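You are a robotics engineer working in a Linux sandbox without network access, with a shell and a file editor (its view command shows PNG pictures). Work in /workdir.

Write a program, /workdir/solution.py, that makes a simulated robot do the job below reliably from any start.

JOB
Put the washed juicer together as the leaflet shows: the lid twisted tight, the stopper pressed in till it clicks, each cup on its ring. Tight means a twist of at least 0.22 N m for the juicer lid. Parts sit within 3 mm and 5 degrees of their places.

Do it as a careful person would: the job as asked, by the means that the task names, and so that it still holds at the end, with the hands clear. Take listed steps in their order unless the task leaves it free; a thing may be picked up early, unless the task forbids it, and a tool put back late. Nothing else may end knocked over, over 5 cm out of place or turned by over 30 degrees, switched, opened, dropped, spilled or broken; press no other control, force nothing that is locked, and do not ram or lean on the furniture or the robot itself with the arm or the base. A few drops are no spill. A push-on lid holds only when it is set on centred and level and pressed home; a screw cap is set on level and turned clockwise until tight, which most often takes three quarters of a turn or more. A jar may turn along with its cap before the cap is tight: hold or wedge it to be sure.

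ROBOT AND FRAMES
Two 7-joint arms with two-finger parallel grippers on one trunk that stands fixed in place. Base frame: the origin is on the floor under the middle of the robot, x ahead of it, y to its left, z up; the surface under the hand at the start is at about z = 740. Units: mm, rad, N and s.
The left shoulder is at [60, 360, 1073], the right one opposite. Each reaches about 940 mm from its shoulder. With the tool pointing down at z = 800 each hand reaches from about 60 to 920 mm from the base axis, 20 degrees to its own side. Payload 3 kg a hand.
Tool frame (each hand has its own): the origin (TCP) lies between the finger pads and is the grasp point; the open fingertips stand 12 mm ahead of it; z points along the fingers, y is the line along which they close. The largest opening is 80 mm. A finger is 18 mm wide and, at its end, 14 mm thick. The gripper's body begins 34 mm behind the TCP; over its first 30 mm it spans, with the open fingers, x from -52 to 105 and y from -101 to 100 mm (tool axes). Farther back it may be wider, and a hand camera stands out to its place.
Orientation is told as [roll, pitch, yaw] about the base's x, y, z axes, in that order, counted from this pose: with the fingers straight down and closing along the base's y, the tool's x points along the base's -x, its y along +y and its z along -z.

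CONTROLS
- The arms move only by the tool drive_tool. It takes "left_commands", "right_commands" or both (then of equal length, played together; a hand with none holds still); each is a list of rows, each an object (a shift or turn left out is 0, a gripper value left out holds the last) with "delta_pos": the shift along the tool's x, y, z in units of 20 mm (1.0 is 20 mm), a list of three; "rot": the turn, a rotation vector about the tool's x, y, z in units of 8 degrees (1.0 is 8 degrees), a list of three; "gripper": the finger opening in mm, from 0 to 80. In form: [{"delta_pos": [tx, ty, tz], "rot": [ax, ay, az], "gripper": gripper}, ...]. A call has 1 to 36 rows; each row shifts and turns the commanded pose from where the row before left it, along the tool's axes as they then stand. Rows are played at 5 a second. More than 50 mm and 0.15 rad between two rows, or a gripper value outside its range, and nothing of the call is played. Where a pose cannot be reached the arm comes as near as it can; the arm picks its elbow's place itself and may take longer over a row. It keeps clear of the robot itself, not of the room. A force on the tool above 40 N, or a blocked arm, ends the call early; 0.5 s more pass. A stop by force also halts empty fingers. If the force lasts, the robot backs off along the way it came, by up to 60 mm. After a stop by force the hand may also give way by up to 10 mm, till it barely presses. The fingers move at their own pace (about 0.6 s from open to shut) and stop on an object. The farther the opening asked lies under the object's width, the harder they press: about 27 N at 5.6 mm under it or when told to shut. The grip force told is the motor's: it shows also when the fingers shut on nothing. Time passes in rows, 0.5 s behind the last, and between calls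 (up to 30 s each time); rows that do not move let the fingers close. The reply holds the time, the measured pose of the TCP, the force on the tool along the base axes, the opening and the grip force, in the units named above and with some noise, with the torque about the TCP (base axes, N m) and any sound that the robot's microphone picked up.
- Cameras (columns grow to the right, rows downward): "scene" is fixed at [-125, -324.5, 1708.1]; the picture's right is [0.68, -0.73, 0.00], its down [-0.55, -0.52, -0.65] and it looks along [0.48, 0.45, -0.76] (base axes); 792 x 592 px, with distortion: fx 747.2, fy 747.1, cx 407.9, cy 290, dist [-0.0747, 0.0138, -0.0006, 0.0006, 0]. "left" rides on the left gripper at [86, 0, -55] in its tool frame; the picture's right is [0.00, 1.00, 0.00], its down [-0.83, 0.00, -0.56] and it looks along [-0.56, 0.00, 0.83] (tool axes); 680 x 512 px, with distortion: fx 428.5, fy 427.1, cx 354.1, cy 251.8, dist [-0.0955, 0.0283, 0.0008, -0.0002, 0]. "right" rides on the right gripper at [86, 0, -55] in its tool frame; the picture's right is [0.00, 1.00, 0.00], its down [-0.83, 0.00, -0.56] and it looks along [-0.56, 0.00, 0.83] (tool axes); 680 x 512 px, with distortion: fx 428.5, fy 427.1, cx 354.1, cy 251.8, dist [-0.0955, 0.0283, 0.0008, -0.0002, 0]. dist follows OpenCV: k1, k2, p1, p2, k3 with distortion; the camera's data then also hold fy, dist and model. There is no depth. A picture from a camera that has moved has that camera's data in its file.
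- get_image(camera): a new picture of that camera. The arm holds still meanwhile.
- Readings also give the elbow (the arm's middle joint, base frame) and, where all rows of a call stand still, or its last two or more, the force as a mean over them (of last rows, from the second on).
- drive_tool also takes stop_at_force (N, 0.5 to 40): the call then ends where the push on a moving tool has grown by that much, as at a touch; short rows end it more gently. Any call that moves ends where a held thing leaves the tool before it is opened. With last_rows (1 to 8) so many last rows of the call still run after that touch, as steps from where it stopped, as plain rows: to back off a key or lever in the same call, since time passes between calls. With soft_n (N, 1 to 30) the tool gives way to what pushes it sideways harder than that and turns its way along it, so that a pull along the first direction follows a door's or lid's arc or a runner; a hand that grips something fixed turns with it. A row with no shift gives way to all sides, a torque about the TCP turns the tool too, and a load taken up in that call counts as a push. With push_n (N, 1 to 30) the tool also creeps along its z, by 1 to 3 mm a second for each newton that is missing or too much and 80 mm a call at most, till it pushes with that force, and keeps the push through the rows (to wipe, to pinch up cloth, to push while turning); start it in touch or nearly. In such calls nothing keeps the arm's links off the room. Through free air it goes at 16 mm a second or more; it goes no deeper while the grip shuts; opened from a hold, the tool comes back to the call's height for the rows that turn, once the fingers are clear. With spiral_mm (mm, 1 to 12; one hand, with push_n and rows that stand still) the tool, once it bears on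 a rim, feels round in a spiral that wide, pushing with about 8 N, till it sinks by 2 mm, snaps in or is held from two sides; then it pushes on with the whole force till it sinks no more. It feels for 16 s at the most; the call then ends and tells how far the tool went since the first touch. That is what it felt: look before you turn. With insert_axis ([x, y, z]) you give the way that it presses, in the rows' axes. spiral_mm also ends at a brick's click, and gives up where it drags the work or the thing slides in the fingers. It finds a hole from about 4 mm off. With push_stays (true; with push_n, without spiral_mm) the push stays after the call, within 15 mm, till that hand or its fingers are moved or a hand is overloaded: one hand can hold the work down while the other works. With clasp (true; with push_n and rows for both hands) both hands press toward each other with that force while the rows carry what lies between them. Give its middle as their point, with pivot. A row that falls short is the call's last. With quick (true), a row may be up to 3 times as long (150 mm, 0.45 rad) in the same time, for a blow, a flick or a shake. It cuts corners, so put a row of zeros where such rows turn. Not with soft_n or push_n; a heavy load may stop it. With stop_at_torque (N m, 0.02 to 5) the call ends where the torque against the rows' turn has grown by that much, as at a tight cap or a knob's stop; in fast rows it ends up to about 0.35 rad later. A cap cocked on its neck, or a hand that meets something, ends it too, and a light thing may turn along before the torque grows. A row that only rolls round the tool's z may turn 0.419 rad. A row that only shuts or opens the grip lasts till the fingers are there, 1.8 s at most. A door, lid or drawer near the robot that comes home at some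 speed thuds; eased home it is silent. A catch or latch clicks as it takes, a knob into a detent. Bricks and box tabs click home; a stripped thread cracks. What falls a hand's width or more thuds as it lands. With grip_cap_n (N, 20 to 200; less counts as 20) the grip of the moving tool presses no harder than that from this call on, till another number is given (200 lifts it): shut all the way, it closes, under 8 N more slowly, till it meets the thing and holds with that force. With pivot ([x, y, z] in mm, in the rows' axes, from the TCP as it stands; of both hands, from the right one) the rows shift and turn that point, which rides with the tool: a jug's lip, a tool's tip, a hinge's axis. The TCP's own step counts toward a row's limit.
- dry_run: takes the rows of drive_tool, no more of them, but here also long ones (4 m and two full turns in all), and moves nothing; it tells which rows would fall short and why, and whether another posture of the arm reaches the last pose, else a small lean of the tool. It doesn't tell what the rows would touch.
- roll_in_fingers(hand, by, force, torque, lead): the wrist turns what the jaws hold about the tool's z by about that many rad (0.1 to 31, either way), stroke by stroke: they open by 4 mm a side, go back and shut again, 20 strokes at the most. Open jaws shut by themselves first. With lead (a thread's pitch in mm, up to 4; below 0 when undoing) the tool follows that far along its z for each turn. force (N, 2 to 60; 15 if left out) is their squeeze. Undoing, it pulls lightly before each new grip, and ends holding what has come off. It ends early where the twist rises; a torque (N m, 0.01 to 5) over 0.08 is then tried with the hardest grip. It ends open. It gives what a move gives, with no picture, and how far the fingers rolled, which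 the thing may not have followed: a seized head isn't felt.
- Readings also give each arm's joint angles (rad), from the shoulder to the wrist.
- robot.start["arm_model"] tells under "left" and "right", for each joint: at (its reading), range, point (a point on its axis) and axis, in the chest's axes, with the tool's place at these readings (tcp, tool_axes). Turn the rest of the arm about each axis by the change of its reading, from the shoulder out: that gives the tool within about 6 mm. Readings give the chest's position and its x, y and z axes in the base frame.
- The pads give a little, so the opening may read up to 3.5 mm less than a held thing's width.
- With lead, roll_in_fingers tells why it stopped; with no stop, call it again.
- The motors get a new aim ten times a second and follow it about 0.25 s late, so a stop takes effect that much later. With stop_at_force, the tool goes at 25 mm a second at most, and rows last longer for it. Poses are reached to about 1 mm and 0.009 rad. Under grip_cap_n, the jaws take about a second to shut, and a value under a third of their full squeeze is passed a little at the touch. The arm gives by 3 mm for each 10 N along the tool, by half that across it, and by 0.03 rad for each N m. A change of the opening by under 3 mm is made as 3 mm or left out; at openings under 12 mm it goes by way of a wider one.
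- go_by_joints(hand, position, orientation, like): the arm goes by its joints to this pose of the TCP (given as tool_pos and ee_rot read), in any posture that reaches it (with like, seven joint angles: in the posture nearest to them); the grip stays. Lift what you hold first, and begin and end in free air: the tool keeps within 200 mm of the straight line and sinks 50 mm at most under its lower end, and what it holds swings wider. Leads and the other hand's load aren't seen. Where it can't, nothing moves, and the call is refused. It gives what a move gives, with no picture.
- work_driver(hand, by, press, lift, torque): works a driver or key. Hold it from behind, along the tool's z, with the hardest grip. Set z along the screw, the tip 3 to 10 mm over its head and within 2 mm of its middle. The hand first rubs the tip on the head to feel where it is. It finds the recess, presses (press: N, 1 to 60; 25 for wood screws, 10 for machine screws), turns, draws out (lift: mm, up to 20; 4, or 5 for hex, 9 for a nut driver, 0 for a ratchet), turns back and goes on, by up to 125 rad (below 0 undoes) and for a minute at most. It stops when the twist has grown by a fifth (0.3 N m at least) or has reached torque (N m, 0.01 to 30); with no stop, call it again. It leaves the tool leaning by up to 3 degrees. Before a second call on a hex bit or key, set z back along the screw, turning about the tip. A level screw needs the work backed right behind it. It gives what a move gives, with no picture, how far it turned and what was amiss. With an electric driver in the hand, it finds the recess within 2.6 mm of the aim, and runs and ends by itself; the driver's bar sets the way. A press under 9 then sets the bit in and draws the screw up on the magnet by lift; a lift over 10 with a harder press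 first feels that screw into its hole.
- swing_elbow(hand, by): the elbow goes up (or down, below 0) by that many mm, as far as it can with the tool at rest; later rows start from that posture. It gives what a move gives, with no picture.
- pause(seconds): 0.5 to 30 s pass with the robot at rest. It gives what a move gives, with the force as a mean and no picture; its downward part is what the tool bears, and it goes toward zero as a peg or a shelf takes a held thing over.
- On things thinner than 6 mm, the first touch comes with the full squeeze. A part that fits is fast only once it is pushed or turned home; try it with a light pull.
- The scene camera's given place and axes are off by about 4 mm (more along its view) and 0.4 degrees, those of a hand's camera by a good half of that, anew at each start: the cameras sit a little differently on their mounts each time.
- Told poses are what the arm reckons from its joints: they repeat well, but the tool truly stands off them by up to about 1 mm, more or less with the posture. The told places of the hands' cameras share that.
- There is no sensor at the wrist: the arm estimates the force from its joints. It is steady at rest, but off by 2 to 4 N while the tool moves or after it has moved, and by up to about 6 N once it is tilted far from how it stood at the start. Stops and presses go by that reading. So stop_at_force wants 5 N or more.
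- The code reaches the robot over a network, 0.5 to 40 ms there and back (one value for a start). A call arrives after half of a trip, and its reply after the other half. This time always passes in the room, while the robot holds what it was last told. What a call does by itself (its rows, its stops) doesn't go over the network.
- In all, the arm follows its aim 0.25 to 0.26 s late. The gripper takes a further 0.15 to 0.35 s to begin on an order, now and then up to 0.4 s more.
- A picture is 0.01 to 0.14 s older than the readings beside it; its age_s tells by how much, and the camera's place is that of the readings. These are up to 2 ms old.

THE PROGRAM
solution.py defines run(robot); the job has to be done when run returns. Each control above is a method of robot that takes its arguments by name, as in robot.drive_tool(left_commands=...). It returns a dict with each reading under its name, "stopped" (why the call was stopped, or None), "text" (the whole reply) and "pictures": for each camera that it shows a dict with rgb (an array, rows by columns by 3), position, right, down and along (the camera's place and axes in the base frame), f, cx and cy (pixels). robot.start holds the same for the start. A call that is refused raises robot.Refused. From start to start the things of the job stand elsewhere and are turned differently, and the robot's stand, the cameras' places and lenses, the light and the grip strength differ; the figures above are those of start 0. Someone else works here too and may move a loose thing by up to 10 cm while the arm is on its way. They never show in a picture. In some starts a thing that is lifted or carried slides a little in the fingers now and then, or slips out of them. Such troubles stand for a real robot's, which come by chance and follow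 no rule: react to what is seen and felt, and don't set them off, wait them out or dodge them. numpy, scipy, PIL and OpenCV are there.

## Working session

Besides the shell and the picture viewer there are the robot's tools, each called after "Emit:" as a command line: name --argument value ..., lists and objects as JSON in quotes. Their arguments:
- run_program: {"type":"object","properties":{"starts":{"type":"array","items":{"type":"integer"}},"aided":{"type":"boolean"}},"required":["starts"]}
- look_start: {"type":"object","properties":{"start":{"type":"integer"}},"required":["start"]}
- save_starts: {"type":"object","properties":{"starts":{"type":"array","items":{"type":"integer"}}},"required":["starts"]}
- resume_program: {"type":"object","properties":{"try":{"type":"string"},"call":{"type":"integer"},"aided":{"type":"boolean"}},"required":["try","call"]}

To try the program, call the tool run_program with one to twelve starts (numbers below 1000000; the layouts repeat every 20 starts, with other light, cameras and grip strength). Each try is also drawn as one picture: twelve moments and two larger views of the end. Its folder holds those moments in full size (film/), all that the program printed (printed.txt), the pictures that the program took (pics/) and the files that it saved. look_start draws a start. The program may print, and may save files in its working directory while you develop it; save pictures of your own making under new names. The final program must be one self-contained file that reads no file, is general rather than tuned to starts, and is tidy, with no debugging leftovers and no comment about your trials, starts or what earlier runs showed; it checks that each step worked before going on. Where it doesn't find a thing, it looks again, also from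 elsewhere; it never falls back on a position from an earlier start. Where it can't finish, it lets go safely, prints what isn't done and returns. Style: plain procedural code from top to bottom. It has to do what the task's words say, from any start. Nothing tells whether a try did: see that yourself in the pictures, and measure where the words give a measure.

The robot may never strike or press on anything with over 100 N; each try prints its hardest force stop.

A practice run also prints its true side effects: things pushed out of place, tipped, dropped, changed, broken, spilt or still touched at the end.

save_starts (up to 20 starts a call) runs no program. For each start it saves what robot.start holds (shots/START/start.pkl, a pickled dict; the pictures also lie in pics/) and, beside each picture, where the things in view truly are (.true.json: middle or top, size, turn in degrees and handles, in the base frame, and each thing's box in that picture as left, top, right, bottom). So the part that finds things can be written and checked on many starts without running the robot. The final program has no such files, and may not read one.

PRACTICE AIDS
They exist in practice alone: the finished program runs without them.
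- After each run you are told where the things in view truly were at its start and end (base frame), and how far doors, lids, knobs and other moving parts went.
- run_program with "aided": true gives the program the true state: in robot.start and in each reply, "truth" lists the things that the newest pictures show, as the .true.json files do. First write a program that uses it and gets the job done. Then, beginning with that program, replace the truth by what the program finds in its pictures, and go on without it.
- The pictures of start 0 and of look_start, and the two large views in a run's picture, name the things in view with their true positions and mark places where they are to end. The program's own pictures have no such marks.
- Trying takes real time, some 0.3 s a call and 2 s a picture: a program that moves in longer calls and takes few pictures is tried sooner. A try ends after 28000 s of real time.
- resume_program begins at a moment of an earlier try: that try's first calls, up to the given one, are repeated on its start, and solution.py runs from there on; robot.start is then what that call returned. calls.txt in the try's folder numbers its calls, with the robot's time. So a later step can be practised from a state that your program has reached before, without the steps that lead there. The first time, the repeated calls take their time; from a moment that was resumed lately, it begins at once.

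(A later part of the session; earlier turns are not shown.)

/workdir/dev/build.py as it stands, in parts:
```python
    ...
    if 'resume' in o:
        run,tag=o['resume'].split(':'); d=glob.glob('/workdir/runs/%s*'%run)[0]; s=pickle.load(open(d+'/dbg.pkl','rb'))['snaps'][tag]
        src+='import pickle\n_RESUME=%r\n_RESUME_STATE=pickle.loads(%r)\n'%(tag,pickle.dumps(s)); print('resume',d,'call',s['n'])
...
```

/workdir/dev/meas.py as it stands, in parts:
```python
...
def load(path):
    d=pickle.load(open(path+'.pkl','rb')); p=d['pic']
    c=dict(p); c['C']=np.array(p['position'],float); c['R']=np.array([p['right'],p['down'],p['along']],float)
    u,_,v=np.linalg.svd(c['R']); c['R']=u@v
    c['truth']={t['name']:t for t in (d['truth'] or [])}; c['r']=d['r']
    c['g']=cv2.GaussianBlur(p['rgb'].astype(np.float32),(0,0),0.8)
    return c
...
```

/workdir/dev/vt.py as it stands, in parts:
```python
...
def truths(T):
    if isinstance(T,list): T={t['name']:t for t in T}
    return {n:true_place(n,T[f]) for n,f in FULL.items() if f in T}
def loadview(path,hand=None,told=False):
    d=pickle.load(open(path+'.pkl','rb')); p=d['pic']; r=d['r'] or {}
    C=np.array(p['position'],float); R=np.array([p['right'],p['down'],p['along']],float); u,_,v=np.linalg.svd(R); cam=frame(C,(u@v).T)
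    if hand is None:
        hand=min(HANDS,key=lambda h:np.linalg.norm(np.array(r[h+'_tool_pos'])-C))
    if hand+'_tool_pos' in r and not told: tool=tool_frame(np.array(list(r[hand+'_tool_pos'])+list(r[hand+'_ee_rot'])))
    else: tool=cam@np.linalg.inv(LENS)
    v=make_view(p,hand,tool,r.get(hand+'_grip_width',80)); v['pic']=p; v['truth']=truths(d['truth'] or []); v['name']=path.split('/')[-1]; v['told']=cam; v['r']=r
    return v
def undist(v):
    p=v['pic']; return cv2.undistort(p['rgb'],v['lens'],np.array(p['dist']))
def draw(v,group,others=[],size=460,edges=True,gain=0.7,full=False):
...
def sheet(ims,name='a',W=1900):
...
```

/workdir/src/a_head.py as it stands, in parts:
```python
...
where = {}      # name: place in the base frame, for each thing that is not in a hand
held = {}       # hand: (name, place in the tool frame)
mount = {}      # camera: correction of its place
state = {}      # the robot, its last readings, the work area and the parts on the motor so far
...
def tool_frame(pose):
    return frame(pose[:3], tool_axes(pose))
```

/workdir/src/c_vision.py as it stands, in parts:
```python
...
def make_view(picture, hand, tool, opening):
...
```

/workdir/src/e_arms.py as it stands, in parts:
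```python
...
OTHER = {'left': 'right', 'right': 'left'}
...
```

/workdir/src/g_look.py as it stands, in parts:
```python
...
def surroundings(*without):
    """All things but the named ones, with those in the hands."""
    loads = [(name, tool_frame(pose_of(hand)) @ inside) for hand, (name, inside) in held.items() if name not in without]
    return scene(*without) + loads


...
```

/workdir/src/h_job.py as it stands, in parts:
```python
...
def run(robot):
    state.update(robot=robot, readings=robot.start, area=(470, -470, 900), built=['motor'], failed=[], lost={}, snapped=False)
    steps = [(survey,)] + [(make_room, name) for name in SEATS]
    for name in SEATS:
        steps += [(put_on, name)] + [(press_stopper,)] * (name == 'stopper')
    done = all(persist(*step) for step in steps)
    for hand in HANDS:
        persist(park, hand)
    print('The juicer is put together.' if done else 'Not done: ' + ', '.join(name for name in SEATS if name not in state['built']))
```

```bash
cd /workdir; grep -v "travel" runs/016_start20/log.txt | tail -42 | cut -c1-220; echo; grep -v travel runs/016_start28/log.txt | sed -n '20,135p' | cut -c1-200
```

```text
  52   51.1    search cage q 0.70 [352.6, 375.9] ERR [-0.4, -1.1, -1.1] yaw 0.0 truetilt 0 age 0
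  52   51.1    search strainer q 0.60 [473.1, 374.3] ERR [0.1, -0.7, -1.2] yaw 0.0 truetilt 0 age 0
  52   51.1    search lid q 0.55 [516.6, -90.0] ERR [0.6, -1.0, -1.2] yaw 0.0 truetilt 0 age 0
  52   51.1    search pulp cup q 0.52 [446.7, -226.7] ERR [0.7, -1.7, -1.0] yaw 0.0 truetilt 0 age 0
  52   51.1    search pusher q 0.50 [378.0, -80.9] ERR [0.0, -0.9, -1.3] yaw 0.0 truetilt 0 age 0
  52   51.1    search juice cup q 0.41 [608.9, 635.6] ERR [-0.1, -2.4, -0.0] yaw 0.0 truetilt 0 age 0
  52   51.1 find stopper
  54   86.9      . r 26 [335.6, -157.2, 940.1] [-0.3, 21.8, -45.4] F [3.1, 0.4, 0.3] Tz 0.29 w 79.9 0.1 j3 0.295 
  57   89.5      . r 9 [329.8, -169.6, 939.9] [0.3, 21.8, 0.2] F [2.5, 2.1, 0.0] Tz -0.02 w 79.9 0.1 j3 0.278 
  60   92.0      . r 9 [336.2, -182.9, 940.0] [0.0, 22.3, 45.2] F [1.0, 2.1, -0.5] Tz 0.11 w 79.9 0.1 j3 0.297 
  61   92.0    search stopper q 0.76 [348.6, -168.9] ERR [0.6, -0.9, -0.6] yaw 0.0 truetilt 0 age 0
  61   92.0 find juice cup
  63   97.1      . r 19 [478.3, -361.0, 1260.0] [0.3, 0.0, -0.2] F [3.3, 1.2, 0.0] Tz 0.03 w 79.9 0.0 j3 0.007 
  65  101.1      . l 20 [590.8, 628.2, 1020.6] [0.1, 20.9, -43.6] F [-2.3, -4.1, 1.7] Tz -0.08 w 79.9 0.1 j3 0.262 stops so far: 1, the hardest at 52 N | stopped in row 17 (left hand): the force on the tool passed its li
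  65  101.1 !!! find the left hand was stopped on its way
  65  101.1 recover
  66  104.0      . l 4 [591.4, 627.7, 1080.4] [-0.4, 20.8, -43.7] F [0.8, -1.9, -1.4] Tz -0.26 w 79.9 0.1 j3 0.262 stops so far: 1, the hardest at 52 N
  66  104.0 find juice cup
  68  105.2      . l 8 [591.4, 627.7, 1044.4] [-0.3, 21.0, -43.5] F [0.5, -1.3, 1.1] Tz 0.03 w 79.9 0.0 j3 0.248 stops so far: 2, the hardest at 52 N | stopped in row 3 (left hand): the force on the tool passed its limit
  68  105.2 !!! find the left hand was stopped on its way
  68  105.2 !!! recover the left hand was stopped on its way
  68  105.2 recover
  69  108.9      . l 5 [589.8, 627.7, 1106.9] [-0.3, 21.0, -43.5] F [-1.0, -0.9, 0.7] Tz -0.15 w 79.9 0.1 j3 0.246 stops so far: 2, the hardest at 52 N
  69  108.9 find juice cup
  71  109.9      . l 9 [589.7, 627.5, 1084.9] [-0.2, 21.0, -43.4] F [0.3, 0.3, -0.9] Tz -0.01 w 79.9 0.0 j3 0.243 stops so far: 3, the hardest at 52 N | stopped in row 3 (left hand): the force on the tool passed its limi
  71  109.9 !!! find the left hand was stopped on its way
  71  109.9 !!! recover the left hand was stopped on its way
  71  109.9 recover
  72  112.8      . l 5 [589.9, 627.5, 1144.5] [-0.3, 21.0, -43.5] F [0.9, 0.3, -1.5] Tz -0.1 w 79.9 0.0 j3 0.239 stops so far: 3, the hardest at 52 N
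  72  112.8 find juice cup
  74  114.3      . l 10 [590.5, 627.6, 1062.2] [-0.2, 21.0, -43.5] F [0.3, 0.3, 0.7] Tz 0.14 w 79.9 0.0 j3 0.223 stops so far: 4, the hardest at 52 N | stopped in row 4 (left hand): the force on the tool passed its limit
  74  114.3 !!! find the left hand was stopped on its way
  74  114.3 !!! recover the left hand was stopped on its way
  74  114.3 recover
  75  117.2      . l 5 [590.8, 627.4, 1122.9] [-0.3, 20.9, -43.5] F [0.5, 0.9, 0.5] Tz 0.05 w 79.9 0.0 j3 0.222 stops so far: 4, the hardest at 52 N
  75  117.2 find juice cup
  77  119.0      . l 9 [591.8, 630.3, 1018.7] [0.2, 21.9, -44.8] F [-1.5, -1.9, 0.3] Tz -0.19 w 79.9 0.1 j3 0.199 stops so far: 5, the hardest at 52 N | stopped in row 6 (left hand): the force on the tool passed its limi
  77  119.0 !!! find the left hand was stopped on its way
  77  119.0 !!! recover the left hand was stopped on its way
  77  119.0 ===== park left cpu 64
  79  122.7      . l 16 [482.0, 360.4, 1261.2] [-0.1, 0.0, 0.3] F [0.5, 1.5, 0.0] Tz 0.07 w 79.9 0.1 j3 0.29 stops so far: 5, the hardest at 52 N
  79  122.7 ===== park right cpu 64

  52   51.3    search motor q 0.52 [654.2, 96.4] ERR [-0.8, -0.6, -1.3] yaw -0.2 truetilt 0 age 0
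  52   51.3    search leaflet q 0.72 [906.0, 41.4] ERR [-0.0, 0.4, -0.1] yaw 0.5 truetilt 0 age 3
  52   51.3    search block q 0.75 [484.4, 100.0] ERR [-0.6, -0.0, -2.2] yaw 0.3 truetilt 0 age 3
  52   51.3    search hopper q 0.58 [669.5, -339.9] ERR [-1.5, 0.1, -0.2] yaw 0.0 truetilt 0 age 0
  52   51.3    search bowl q 0.51 [822.9, 397.2] ERR [-0.8, -0.1, -2.7] yaw -0.1 truetilt 0 age 0
  52   51.3    search seal q 0.69 [477.9, 171.8] ERR [-1.1, -0.2, -1.8] yaw 0.0 truetilt 0 age 0
  52   51.3    search gate q 0.65 [414.1, 185.7] ERR [-0.9, -0.3, -1.6] yaw 0.8 truetilt 0 age 0
  52   51.3    search stopper q 0.62 [538.9, 43.1] ERR [-0.1, 0.1, -2.4] yaw 0.0 truetilt 0 age 0
  52   51.3    search auger q 0.46 [488.0, -51.4] ERR [-1.0, -0.4, -2.5] yaw 0.0 truetilt 0 age 0
  52   51.3    search cage q 0.69 [536.9, 336.1] ERR [-1.1, 0.1, -2.4] yaw 0.0 truetilt 0 age 0
  52   51.3    search strainer q 0.60 [407.9, 535.2] ERR [-1.1, -0.8, -1.9] yaw 0.0 truetilt 0 age 0
  52   51.3    search lid q 0.57 [653.0, -164.3] ERR [0.0, -0.3, -2.2] yaw 0.0 truetilt 0 age 0
  52   51.3    search pulp cup q 0.52 [511.3, -338.3] ERR [-0.7, -0.3, -2.2] yaw 0.0 truetilt 0 age 0
  52   51.3    search pusher q 0.57 [531.0, -148.2] ERR [-0.0, -0.2, -2.6] yaw 0.0 truetilt 0 age 0
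  52   51.3    search juice cup q 0.55 [540.9, 488.1] ERR [-1.1, -1.9, -0.8] yaw 0.0 truetilt 0 age 0
  52   51.3 ===== make_room bowl cpu 77
  52   51.3 ===== make_room seal cpu 78
  52   51.3 ===== make_room cage cpu 78
  52   51.3 ===== make_room strainer cpu 78
  52   51.3 ===== make_room auger cpu 79
  52   51.3 ===== make_room lid cpu 79
  52   51.3 ===== make_room gate cpu 79
  52   51.3 ===== make_room stopper cpu 79
  52   51.3 ===== make_room hopper cpu 79
  52   51.3 ===== make_room pusher cpu 80
  52   51.3 ===== make_room pulp cup cpu 80
  52   51.3 ===== make_room juice cup cpu 80
  52   51.3 ===== put_on bowl cpu 80
  52   51.3 take bowl ('left', 0, 1, 60)
  54   85.6      . r 19 [479.3, -359.4, 1260.8] [0.0, -0.2, -0.2] F [1.1, 0.1, 0.9] Tz -0.06 w 80.0 0.2 j3 -0.014 
  55   86.9      . l 1 [479.8, 360.1, 1259.9] [0.0, 0.0, -0.1] F [-1.0, -0.4, 1.7] Tz -0.18 w 27.8 0.1 j3 0.248 
  57   92.0      . l 22 [780.6, 422.2, 855.2] [0.2, 0.2, 59.9] F [-0.9, 1.7, 0.2] Tz -0.24 w 27.8 0.0 j3 0.209 
  58   92.0    fit bowl q 0.60 moved [-0.7, 0.5, -1.4] yaw -0.2 tilt 0.0 ERR [-1.6, 0.3, -1.4] yaw -0.3 truetilt 0 age 0
  59   94.0      . l 3 [780.3, 421.7, 823.9] [-0.2, -0.2, 59.5] F [0.2, 1.2, 0.4] Tz -0.12 w 27.8 0.1 j3 0.197 
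  60   96.3      . l 9 [780.8, 421.9, 780.2] [0.0, -0.2, 60.0] F [0.6, 0.6, 1.6] Tz -0.1 w 27.8 0.0 j3 0.176 
  61   96.3    fit bowl q 0.49 moved [0.2, 0.6, -1.3] yaw 0.8 tilt 0.0 ERR [-1.4, 0.8, -1.3] yaw 0.4 truetilt 0 age 0
  62   97.3      . l 1 [780.8, 421.9, 780.0] [0.0, 0.3, 60.0] F [0.7, 0.6, 1.6] Tz -0.16 w 27.8 0.1 j3 0.182 
  63   98.0      . l 1 [779.7, 422.1, 780.1] [0.0, -0.2, 60.9] F [-0.1, 1.3, 1.5] Tz -0.22 w 27.8 0.1 j3 0.173 
  64   99.3      . l 2 [779.5, 422.1, 780.3] [-0.1, -0.2, 60.9] F [-0.4, 0.8, 1.7] Tz -0.22 w 3.5 39.5 j3 0.175 
  65  100.4      . l 3 [780.5, 421.7, 809.1] [0.3, 0.3, 60.4] F [1.0, 0.7, 0.0] Tz -0.1 w 3.5 40.2 j3 0.183 
  67  104.4      . l 17 [676.8, 139.6, 934.7] [0.3, 0.0, -28.2] F [1.2, 0.9, -0.9] Tz -0.14 w 3.5 40.0 j3 0.583 
  67  104.4 line_up left bowl
  68  104.4    fit bowl q 0.53 moved [1.0, 0.4, -0.8] yaw 0.0 tilt 1.1 ERR [1.2, -0.7, -0.7] yaw 0.4 truetilt 1 age 0
  68  104.4    fit motor q 0.61 moved [-0.5, -0.2, 0.6] yaw -0.2 tilt 0.0 ERR [0.1, -0.3, 0.6] yaw -0.5 truetilt 0 age 0
  69  105.5      . l 1 [676.9, 139.9, 935.6] [-1.0, -0.6, -28.1] F [0.5, 0.5, -1.3] Tz -0.18 w 3.5 40.0 j3 0.593 
  70  108.0      . l 10 [678.3, 139.7, 890.1] [-0.3, -0.6, -28.1] F [0.8, 2.8, 0.2] Tz -0.35 w 3.5 40.1 j3 0.546 
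  70  108.0 lower left bowl
  70  108.0 line_up left bowl
  71  108.0    fit bowl q 0.53 moved [-0.0, 0.0, 0.0] yaw -0.0 tilt 0.5 ERR [0.8, -0.8, 0.1] yaw 0.4 truetilt 0 age 0
  71  108.0    fit motor q 0.41 moved [0.4, 0.8, 0.8] yaw 0.1 tilt 0.0 ERR [0.5, 0.5, 0.8] yaw -0.4 truetilt 0 age 0
  72  109.1      . l 1 [677.4, 141.7, 889.4] [-0.8, -0.6, -28.1] F [0.8, 2.0, -0.3] Tz -0.14 w 3.5 39.4 j3 0.55 
  73  109.8      . l 1 [677.7, 140.3, 889.9] [-0.8, -0.6, -28.1] F [0.9, 2.4, -0.9] Tz -0.12 w 3.5 40.1 j3 0.55 
  74  111.1      . l 4 [676.9, 140.9, 880.7] [-0.6, -0.6, -27.6] F [0.0, 0.4, 0.4] Tz -0.18 w 3.5 40.3 j3 0.565 
  75  112.4      . l 4 [677.9, 140.8, 875.4] [-1.0, -0.3, -28.0] F [-1.7, 2.7, 4.5] Tz -0.12 w 3.5 40.2 j3 0.564 
  75  112.4 let_go left
  76  113.7      . l 1 [677.9, 140.8, 875.4] [-1.0, -0.4, -28.0] F [-0.3, 2.1, 1.0] Tz -0.12 w 14.5 0.1 j3 0.562 
  77  116.7      . l 5 [678.0, 141.0, 933.0] [-1.0, -0.4, -28.0] F [1.0, 0.8, 0.6] Tz -0.3 w 14.5 0.0 j3 0.602 
  77  116.7 check_seated left bowl
  78  116.7    fit motor q 0.61 moved [-0.3, -0.5, 0.7] yaw 0.0 tilt 0.0 ERR [0.2, 0.0, 0.7] yaw -0.4 truetilt 0 age 0
  78  116.7    fit bowl q 0.38 moved [0.3, 0.5, -0.7] yaw -0.9 tilt 0.9 ERR [1.0, -0.5, -0.8] yaw -0.3 truetilt 0 age 0
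  78  116.7 ===== put_on seal cpu 82
  78  116.7 take seal ('left', 0, 0, 0)
  79  118.3      . l 1 [677.9, 140.8, 932.7] [-1.0, -0.4, -28.0] F [0.8, 0.8, 0.6] Tz -0.29 w 54.5 0.0 j3 0.602 
  81  120.9      . l 10 [478.4, 170.4, 833.8] [0.3, 0.2, -44.8] F [0.5, 0.4, 0.6] Tz 0.05 w 54.5 0.2 j3 0.675 
  82  120.9    fit seal q 0.73 moved [-0.5, 0.1, 0.4] yaw 0.0 tilt 0.0 ERR [-0.9, -0.3, 0.4] yaw 0.0 truetilt 0 age 0
  83  122.8      . l 3 [478.0, 172.0, 802.6] [-0.2, 0.1, -44.8] F [0.6, -0.6, 1.2] Tz -0.02 w 54.5 0.1 j3 0.572 
  84  125.1      . l 9 [478.4, 172.3, 758.0] [-0.2, -0.3, -45.3] F [0.2, 1.0, 1.6] Tz -0.14 w 54.5 0.1 j3 0.417 
  85  125.1    fit seal q 0.35 moved [0.6, 0.6, 0.2] yaw 0.0 tilt 0.0 ERR [-0.3, 0.3, 0.2] yaw 0.0 truetilt 0 age 0
  86  126.6      . l 2 [478.3, 172.6, 757.5] [-0.2, -0.3, -45.4] F [0.0, 0.7, 0.8] Tz -0.1 w 33.6 4.6 j3 0.414 
  87  127.7      . l 3 [478.4, 172.9, 787.8] [0.1, 0.2, -44.8] F [1.4, 1.5, 0.1] Tz -0.14 w 34.5 0.4 j3 0.508 
  87  127.7 !!! take the seal is not in the left hand
  87  127.7 recover
  88  130.6      . l 5 [478.7, 171.8, 848.9] [0.1, 0.1, -44.8] F [0.8, 0.5, -0.6] Tz -0.13 w 33.6 4.2 j3 0.712 
  88  130.6 find seal
  89  132.0      . l 1 [478.8, 171.8, 848.9] [0.1, 0.1, -44.8] F [0.7, 0.5, -0.4] Tz -0.12 w 80.0 0.1 j3 0.71 
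  91  133.9      . l 7 [465.1, 186.3, 940.2] [0.2, 22.0, -44.8] F [0.5, 0.8, 1.0] Tz -0.21 w 80.0 0.0 j3 0.862 
  94  136.4      . l 9 [459.1, 172.7, 939.7] [0.3, 22.1, -0.3] F [0.3, 2.0, 1.7] Tz 0.03 w 80.0 0.0 j3 0.796 
  97  138.9      . l 9 [411.6, 105.4, 939.8] [-0.2, 0.1, 45.5] F [1.1, 1.9, 0.8] Tz -0.12 w 80.0 0.0 j3 1.066 
  98  138.9    search seal q 0.74 [478.1, 171.4] ERR [-0.9, -0.6, 1.1] yaw 0.0 truetilt 0 age 0
  98  138.9 take seal ('right', 0, 0, 0)
 100  143.7      . l 19 [481.0, 358.8, 1260.4] [0.0, 0.1, -0.3] F [0.9, 1.8, 0.6] Tz -0.1 w 80.0 0.1 j3 0.305 
 101  144.8      . r 1 [479.5, -359.6, 1260.4] [0.0, -0.1, -0.2] F [1.3, -0.2, 1.2] Tz 0.07 w 54.1 0.1 j3 -0.014 
 103  151.0      . r 28 [476.9, 171.9, 833.4] [-0.1, 0.0, -30.0] F [1.3, -0.7, 1.3] Tz 0.0 w 54.1 0.0 j3 0.356 
 104  151.0    fit seal q 0.71 moved [-0.1, 1.1, -0.0] yaw 0.0 tilt 0.0 ERR [-1.0, 0.5, 1.1] yaw 0.0 truetilt 0 age 0
 105  152.9      . r 2 [478.4, 172.0, 804.6] [-0.1, 0.0, -30.0] F [2.6, -0.6, 2.6] Tz 0.11 w 54.1 0.0 j3 0.335 
 106  155.4      . r 10 [477.1, 172.5, 758.3] [-0.1, 0.0, -30.0] F [1.7, 0.4, 0.8] Tz 0.08 w 54.1 0.0 j3 0.323 
 107  155.4    fit seal q 0.36 moved [-0.4, -0.7, -0.2] yaw 0.0 tilt 0.0 ERR [-1.4, -0.1, 0.9] yaw 0.0 truetilt 0 age 0
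 108  156.4      . r 1 [477.5, 172.0, 758.5] [0.3, -0.1, -30.0] F [1.1, 1.1, 0.7] Tz 0.08 w 54.1 0.1 j3 0.321 
 109  157.2      . r 1 [477.9, 171.8, 759.7] [-0.1, 0.0, -30.0] F [1.8, 0.2, 0.9] Tz 0.05 w 54.1 0.2 j3 0.323 
 110  158.5      . r 2 [477.9, 171.8, 759.6] [-0.1, 0.0, -30.0] F [1.9, 0.2, 1.0] Tz 0.06 w 33.4 5.2 j3 0.323 
 111  159.6      . r 3 [477.8, 171.4, 789.1] [-0.1, 0.0, -30.0] F [1.5, -0.8, 0.2] Tz 0.03 w 33.4 5.3 j3 0.339 
 113  162.5      . r 10 [655.3, 96.4, 917.9] [0.2, -0.1, 1.5] F [0.1, 0.0, -0.7] Tz 0.03 w 33.4 4.6 j3 0.435 
 113  162.5 line_up right seal
 114  162.5    fit seal q 0.14 moved [1.2, 0.0, -0.3] yaw -0.0 tilt 0.5 ERR [-0.7, -0.6, 0.1] yaw 0.0 truetilt 2 age 0
 114  162.5    fit motor q 0.51 moved [0.6, -0.1, 0.7] yaw 0.0 tilt 0.0 ERR [0.8, -0.1, 0.7] yaw -0.4 truetilt 0 age 0
 115  163.5      . r 1 [656.1, 97.2, 919.1] [-0.1, 0.2, 1.5] F [-0.5, -0.2, -0.5] Tz 0.0 w 33.4 5.4 j3 0.431 
 116  165.2      . r 6 [656.1, 96.9, 888.6] [-0.2, 0.2, 1.5] F [0.5, 0.1, 2.6] Tz 0.0 w 33.4 5.1 j3 0.417 
 116  165.2 lower right seal
 116  165.2 line_up right seal
 117  165.2    fit seal q 0.13 moved [1.4, -0.2, -0.4] yaw 0.0 tilt 0.9 ERR [0.2, -0.4, -0.4] yaw 0.0 truetilt 2 age 0
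 117  165.2    fit motor q 0.49 moved [0.1, -0.1, 0.5] yaw 0.0 tilt 0.0 ERR [0.8, -0.2, 0.5] yaw -0.3 truetilt 0 age 0
 118  166.3      . r 1 [656.0, 96.9, 890.4] [0.2, -0.1, 2.0] F [0.0, 0.6, 2.3] Tz -0.06 w 33.4 5.1 j3 0.421 
 119  167.0      . r 1 [656.0, 97.0, 889.5] [-0.5, -0.2, 1.5] F [1.3, -0.8, 1.1] Tz -0.06 w 33.4 5.7 j3 0.412 
 120  168.3      . r 4 [656.7, 96.9, 883.1] [0.2, 0.0, 1.8] F [0.6, -0.8, 1.2] Tz 0.04 w 33.4 5.3 j3 0.415 
 121  170.2      . r 7 [655.4, 97.2, 864.4] [0.1, 0.0, 1.8] F [1.7, 0.1, 1.5] Tz 0.15 w 35.2 12.9 j3 0.407 
 122  171.9      . r 6 [655.7, 96.7, 855.1] [-0.3, 0.1, 1.6] F [0.5, 0.7, 1.5] Tz 0.16 w 35.2 12.6 j3 0.396 stopped in row 6 (right hand): the force on the tool changed by as much as was asked; the co
 122  171.9 let_go right
 123  173.2      . r 1 [655.6, 96.7, 855.0] [-0.3, 0.1, 1.6] F [0.5, 0.5, 1.1] Tz 0.17 w 36.6 0.0 j3 0.396 
 124  176.2      . r 5 [656.2, 96.2, 919.3] [-0.2, 0.0, 1.6] F [0.0, 0.2, -0.4] Tz 0.0 w 39.6 0.1 j3 0.414 
 124  176.2 press_seal right
 125  177.3      . r 1 [656.2, 96.2, 919.3] [-0.2, 0.0, 1.6] F [-0.1, 0.2, -0.3] Tz 0.0 w 20.7 0.2 j3 0.414 
 125  177.3 touch_top right seal
 127  178.5      . r 3 [655.5, 97.8, 886.0] [-0.2, 0.0, 1.5] F [1.6, -1.1, 1.0] Tz -0.03 w 20.7 0.0 j3 0.398 
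 128  179.2      . r 1 [656.3, 96.0, 870.0] [-0.2, 0.0, 1.6] F [0.0, 0.4, 0.4] Tz -0.02 w 20.7 0.0 j3 0.389 
 129  179.9      . r 1 [655.4, 96.6, 870.5] [-0.3, 0.0, 1.6] F [0.2, 0.6, -0.8] Tz -0.05 w 20.7 0.1 j3 0.389 
 130  181.9      . r 7 [656.3, 97.0, 860.0] [-0.2, 0.0, 1.5] F [1.7, -1.6, 0.7] Tz 0.03 w 20.7 0.1 j3 0.384 stopped in row 7 (right hand): the force on the tool changed by as much as was asked; the co
```

View /workdir/runs/016_start20/film.png

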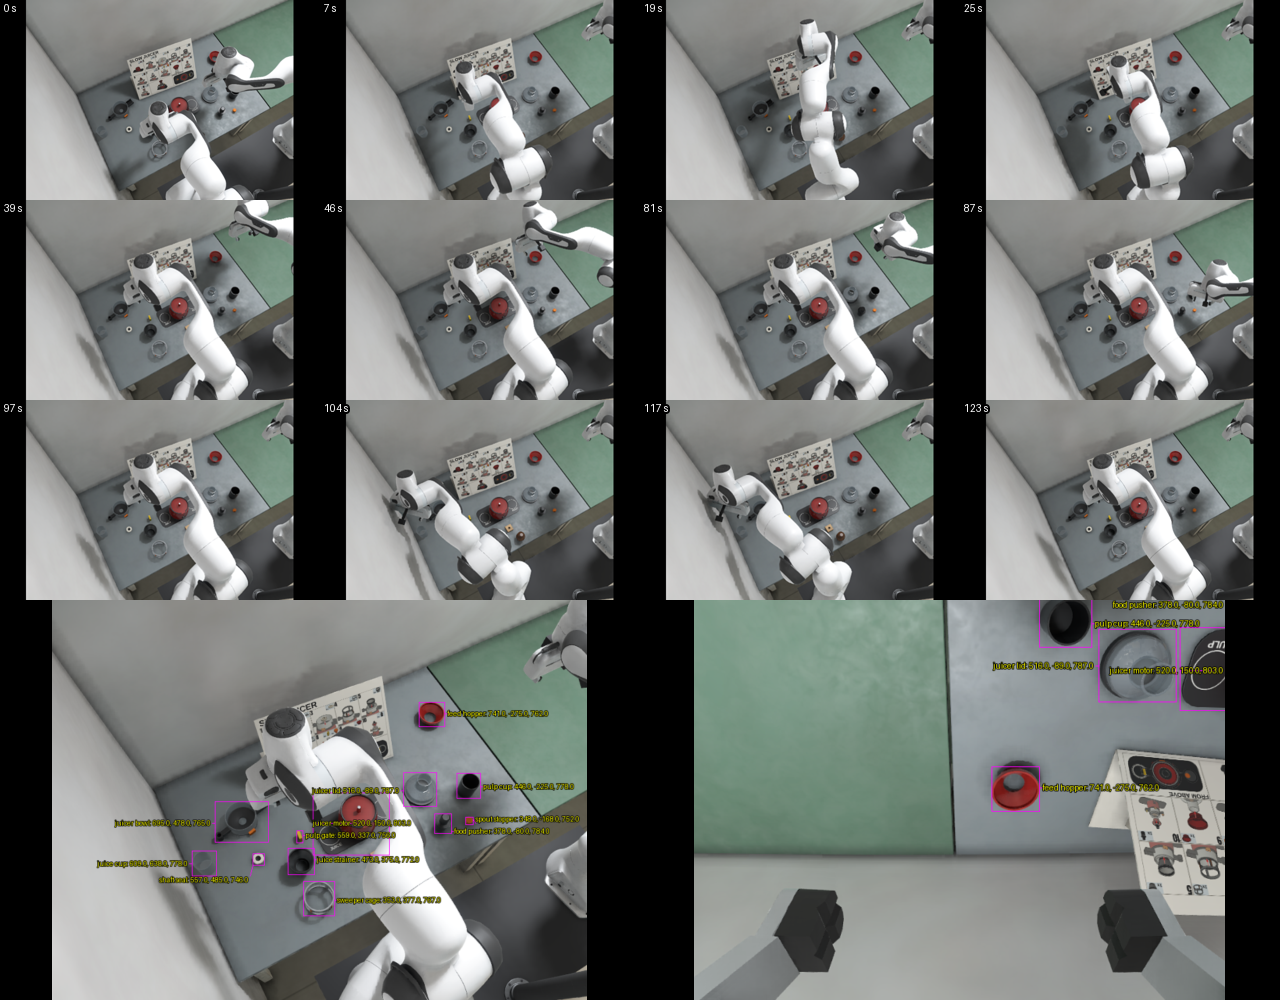

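```bash
cd /workdir; export OMP_NUM_THREADS=1 OPENBLAS_NUM_THREADS=1; grep -v travel runs/016_start28/log.txt | sed -n '136,146p' | cut -c1-200; ls runs/016_start28/pics | head -5; ls runs/016_start28
cat > dev/rv.py <<'EOF'
"""views from a logged run"""
import vt
from vt import *
exec(''.join(open(f).read() for f in sorted(glob.glob('/workdir/src/[e-z]_*.py'))), vars(vt))
from vt import *
_C={}
def rundir(r): return glob.glob('/workdir/runs/%s*'%r)[0]
def dbg(r):
    if r not in _C: _C[r]=pickle.load(open(rundir(r)+'/dbg.pkl','rb'))
    return _C[r]
def restore(L):
    import copy
    where.clear(); where.update(copy.deepcopy(L['where'])); held.clear(); held.update(copy.deepcopy(L['held'])); mount.clear(); mount.update(L['mount']); state.update(copy.deepcopy(L['state']))
def lv(r,n):
    Ls=dbg(r)['looks']; k=[i for i,L in enumerate(Ls) if L['n']==n][0]; L=Ls[k]; restore(L); h=L['hand']
    state['readings']={}
    for hh,p in ((h,L['pose']),(OTHER[h],L['other'])): state['readings'].update({hh+'_tool_pos':list(p[:3]),hh+'_ee_rot':list(p[3:]),hh+'_grip_width':L['opening']})
    fs=sorted(glob.glob(rundir(r)+'/pics/*.png'),key=lambda f:int(f.split('/')[-1].split('_')[0])); fs=[f for f in fs if not f.split('/')[-1].startswith('000')]
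    pic=dict(L['pic'],rgb=cv2.imread(fs[k])[:,:,::-1].copy())
    v=make_view(pic,h,tool_frame(L['pose']),L['opening']); v.update(pic=pic,truth=truths(L['truth'] or []),raw={t['name']:t for t in L['truth'] or []},name='%s:%d'%(r,n),n=n)
    return v
def show(v,name,size=460,place=None,**k):
    if place is None: place=v['tool']@held[v['hand']][1] if v['hand'] in held and held[v['hand']][0]==name else where[name]
    return draw(v,[(name,place)],surroundings(name),size,**k)
def plain(v,size=620):
    im=(255*(undist(v)/255.)**0.75).astype(np.uint8)[::-1,::-1,::-1]; im=cv2.resize(im,None,fx=size/680,fy=size/680); cv2.putText(im,v['name'],(3,14),0,0.5,(0,255,255),1); return im
EOF
cat > dev/t10.py <<'EOF'
from rv import *
ims=[]
for n in (85,114,117,134):
    try: v=lv('016_start28',n)
    except IndexError: print([L['n'] for L in dbg('016_start28')['looks']][:40]); continue
    ims+=[plain(v,500),show(v,'seal',400)]
sheet(ims)
EOF
cd dev; python t10.py
```

```text
 131  183.0      . r 2 [656.3, 97.1, 860.0] [-0.2, 0.1, 1.6] F [1.6, -1.3, 1.1] Tz 0.03 w 20.7 0.1 j3 0.382 stopped in row 2 (right hand): the force on the tool changed by as much as was asked; the co
 132  183.9      . r 2 [656.4, 97.3, 860.0] [-0.1, 0.0, 1.6] F [0.0, -2.5, 5.7] Tz 0.04 w 20.5 0.1 j3 0.382 
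 133  185.6      . r 6 [655.8, 97.1, 916.8] [-0.1, 0.0, 1.6] F [1.6, 0.1, -0.3] Tz -0.18 w 20.7 0.0 j3 0.396 
 133  185.6 check_seated right seal
 134  185.6    fit motor q 0.49 moved [-0.1, -0.3, 0.4] yaw 0.0 tilt 0.0 ERR [0.8, -0.5, 0.4] yaw -0.3 truetilt 0 age 0
 134  185.6    fit seal q 0.22 moved [-0.7, 0.0, 0.9] yaw 0.0 tilt 0.2 ERR [-0.9, -0.5, 0.2] yaw 0.0 truetilt 0 age 0
 134  185.6 !!! check_seated the seal is not on its seat
 134  185.6 recover
 135  188.9      . r 5 [656.4, 97.0, 977.0] [-0.1, 0.0, 1.6] F [2.1, 0.0, 0.3] Tz 0.0 w 20.7 0.0 j3 0.405 
 135  188.9 find seal
 137  194.2      . r 23 [480.8, -361.6, 1258.4] [0.2, 0.0, 0.3] F [0.4, -0.8, 1.3] Tz 0.15 w 20.7 0.1 j3 0.136 
000_left.json
000_left.png
000_right.json
000_right.png
000_scene.json
calls.txt
dbg.pkl
film
film.png
log.txt
pics
printed.txt
solution.py
```

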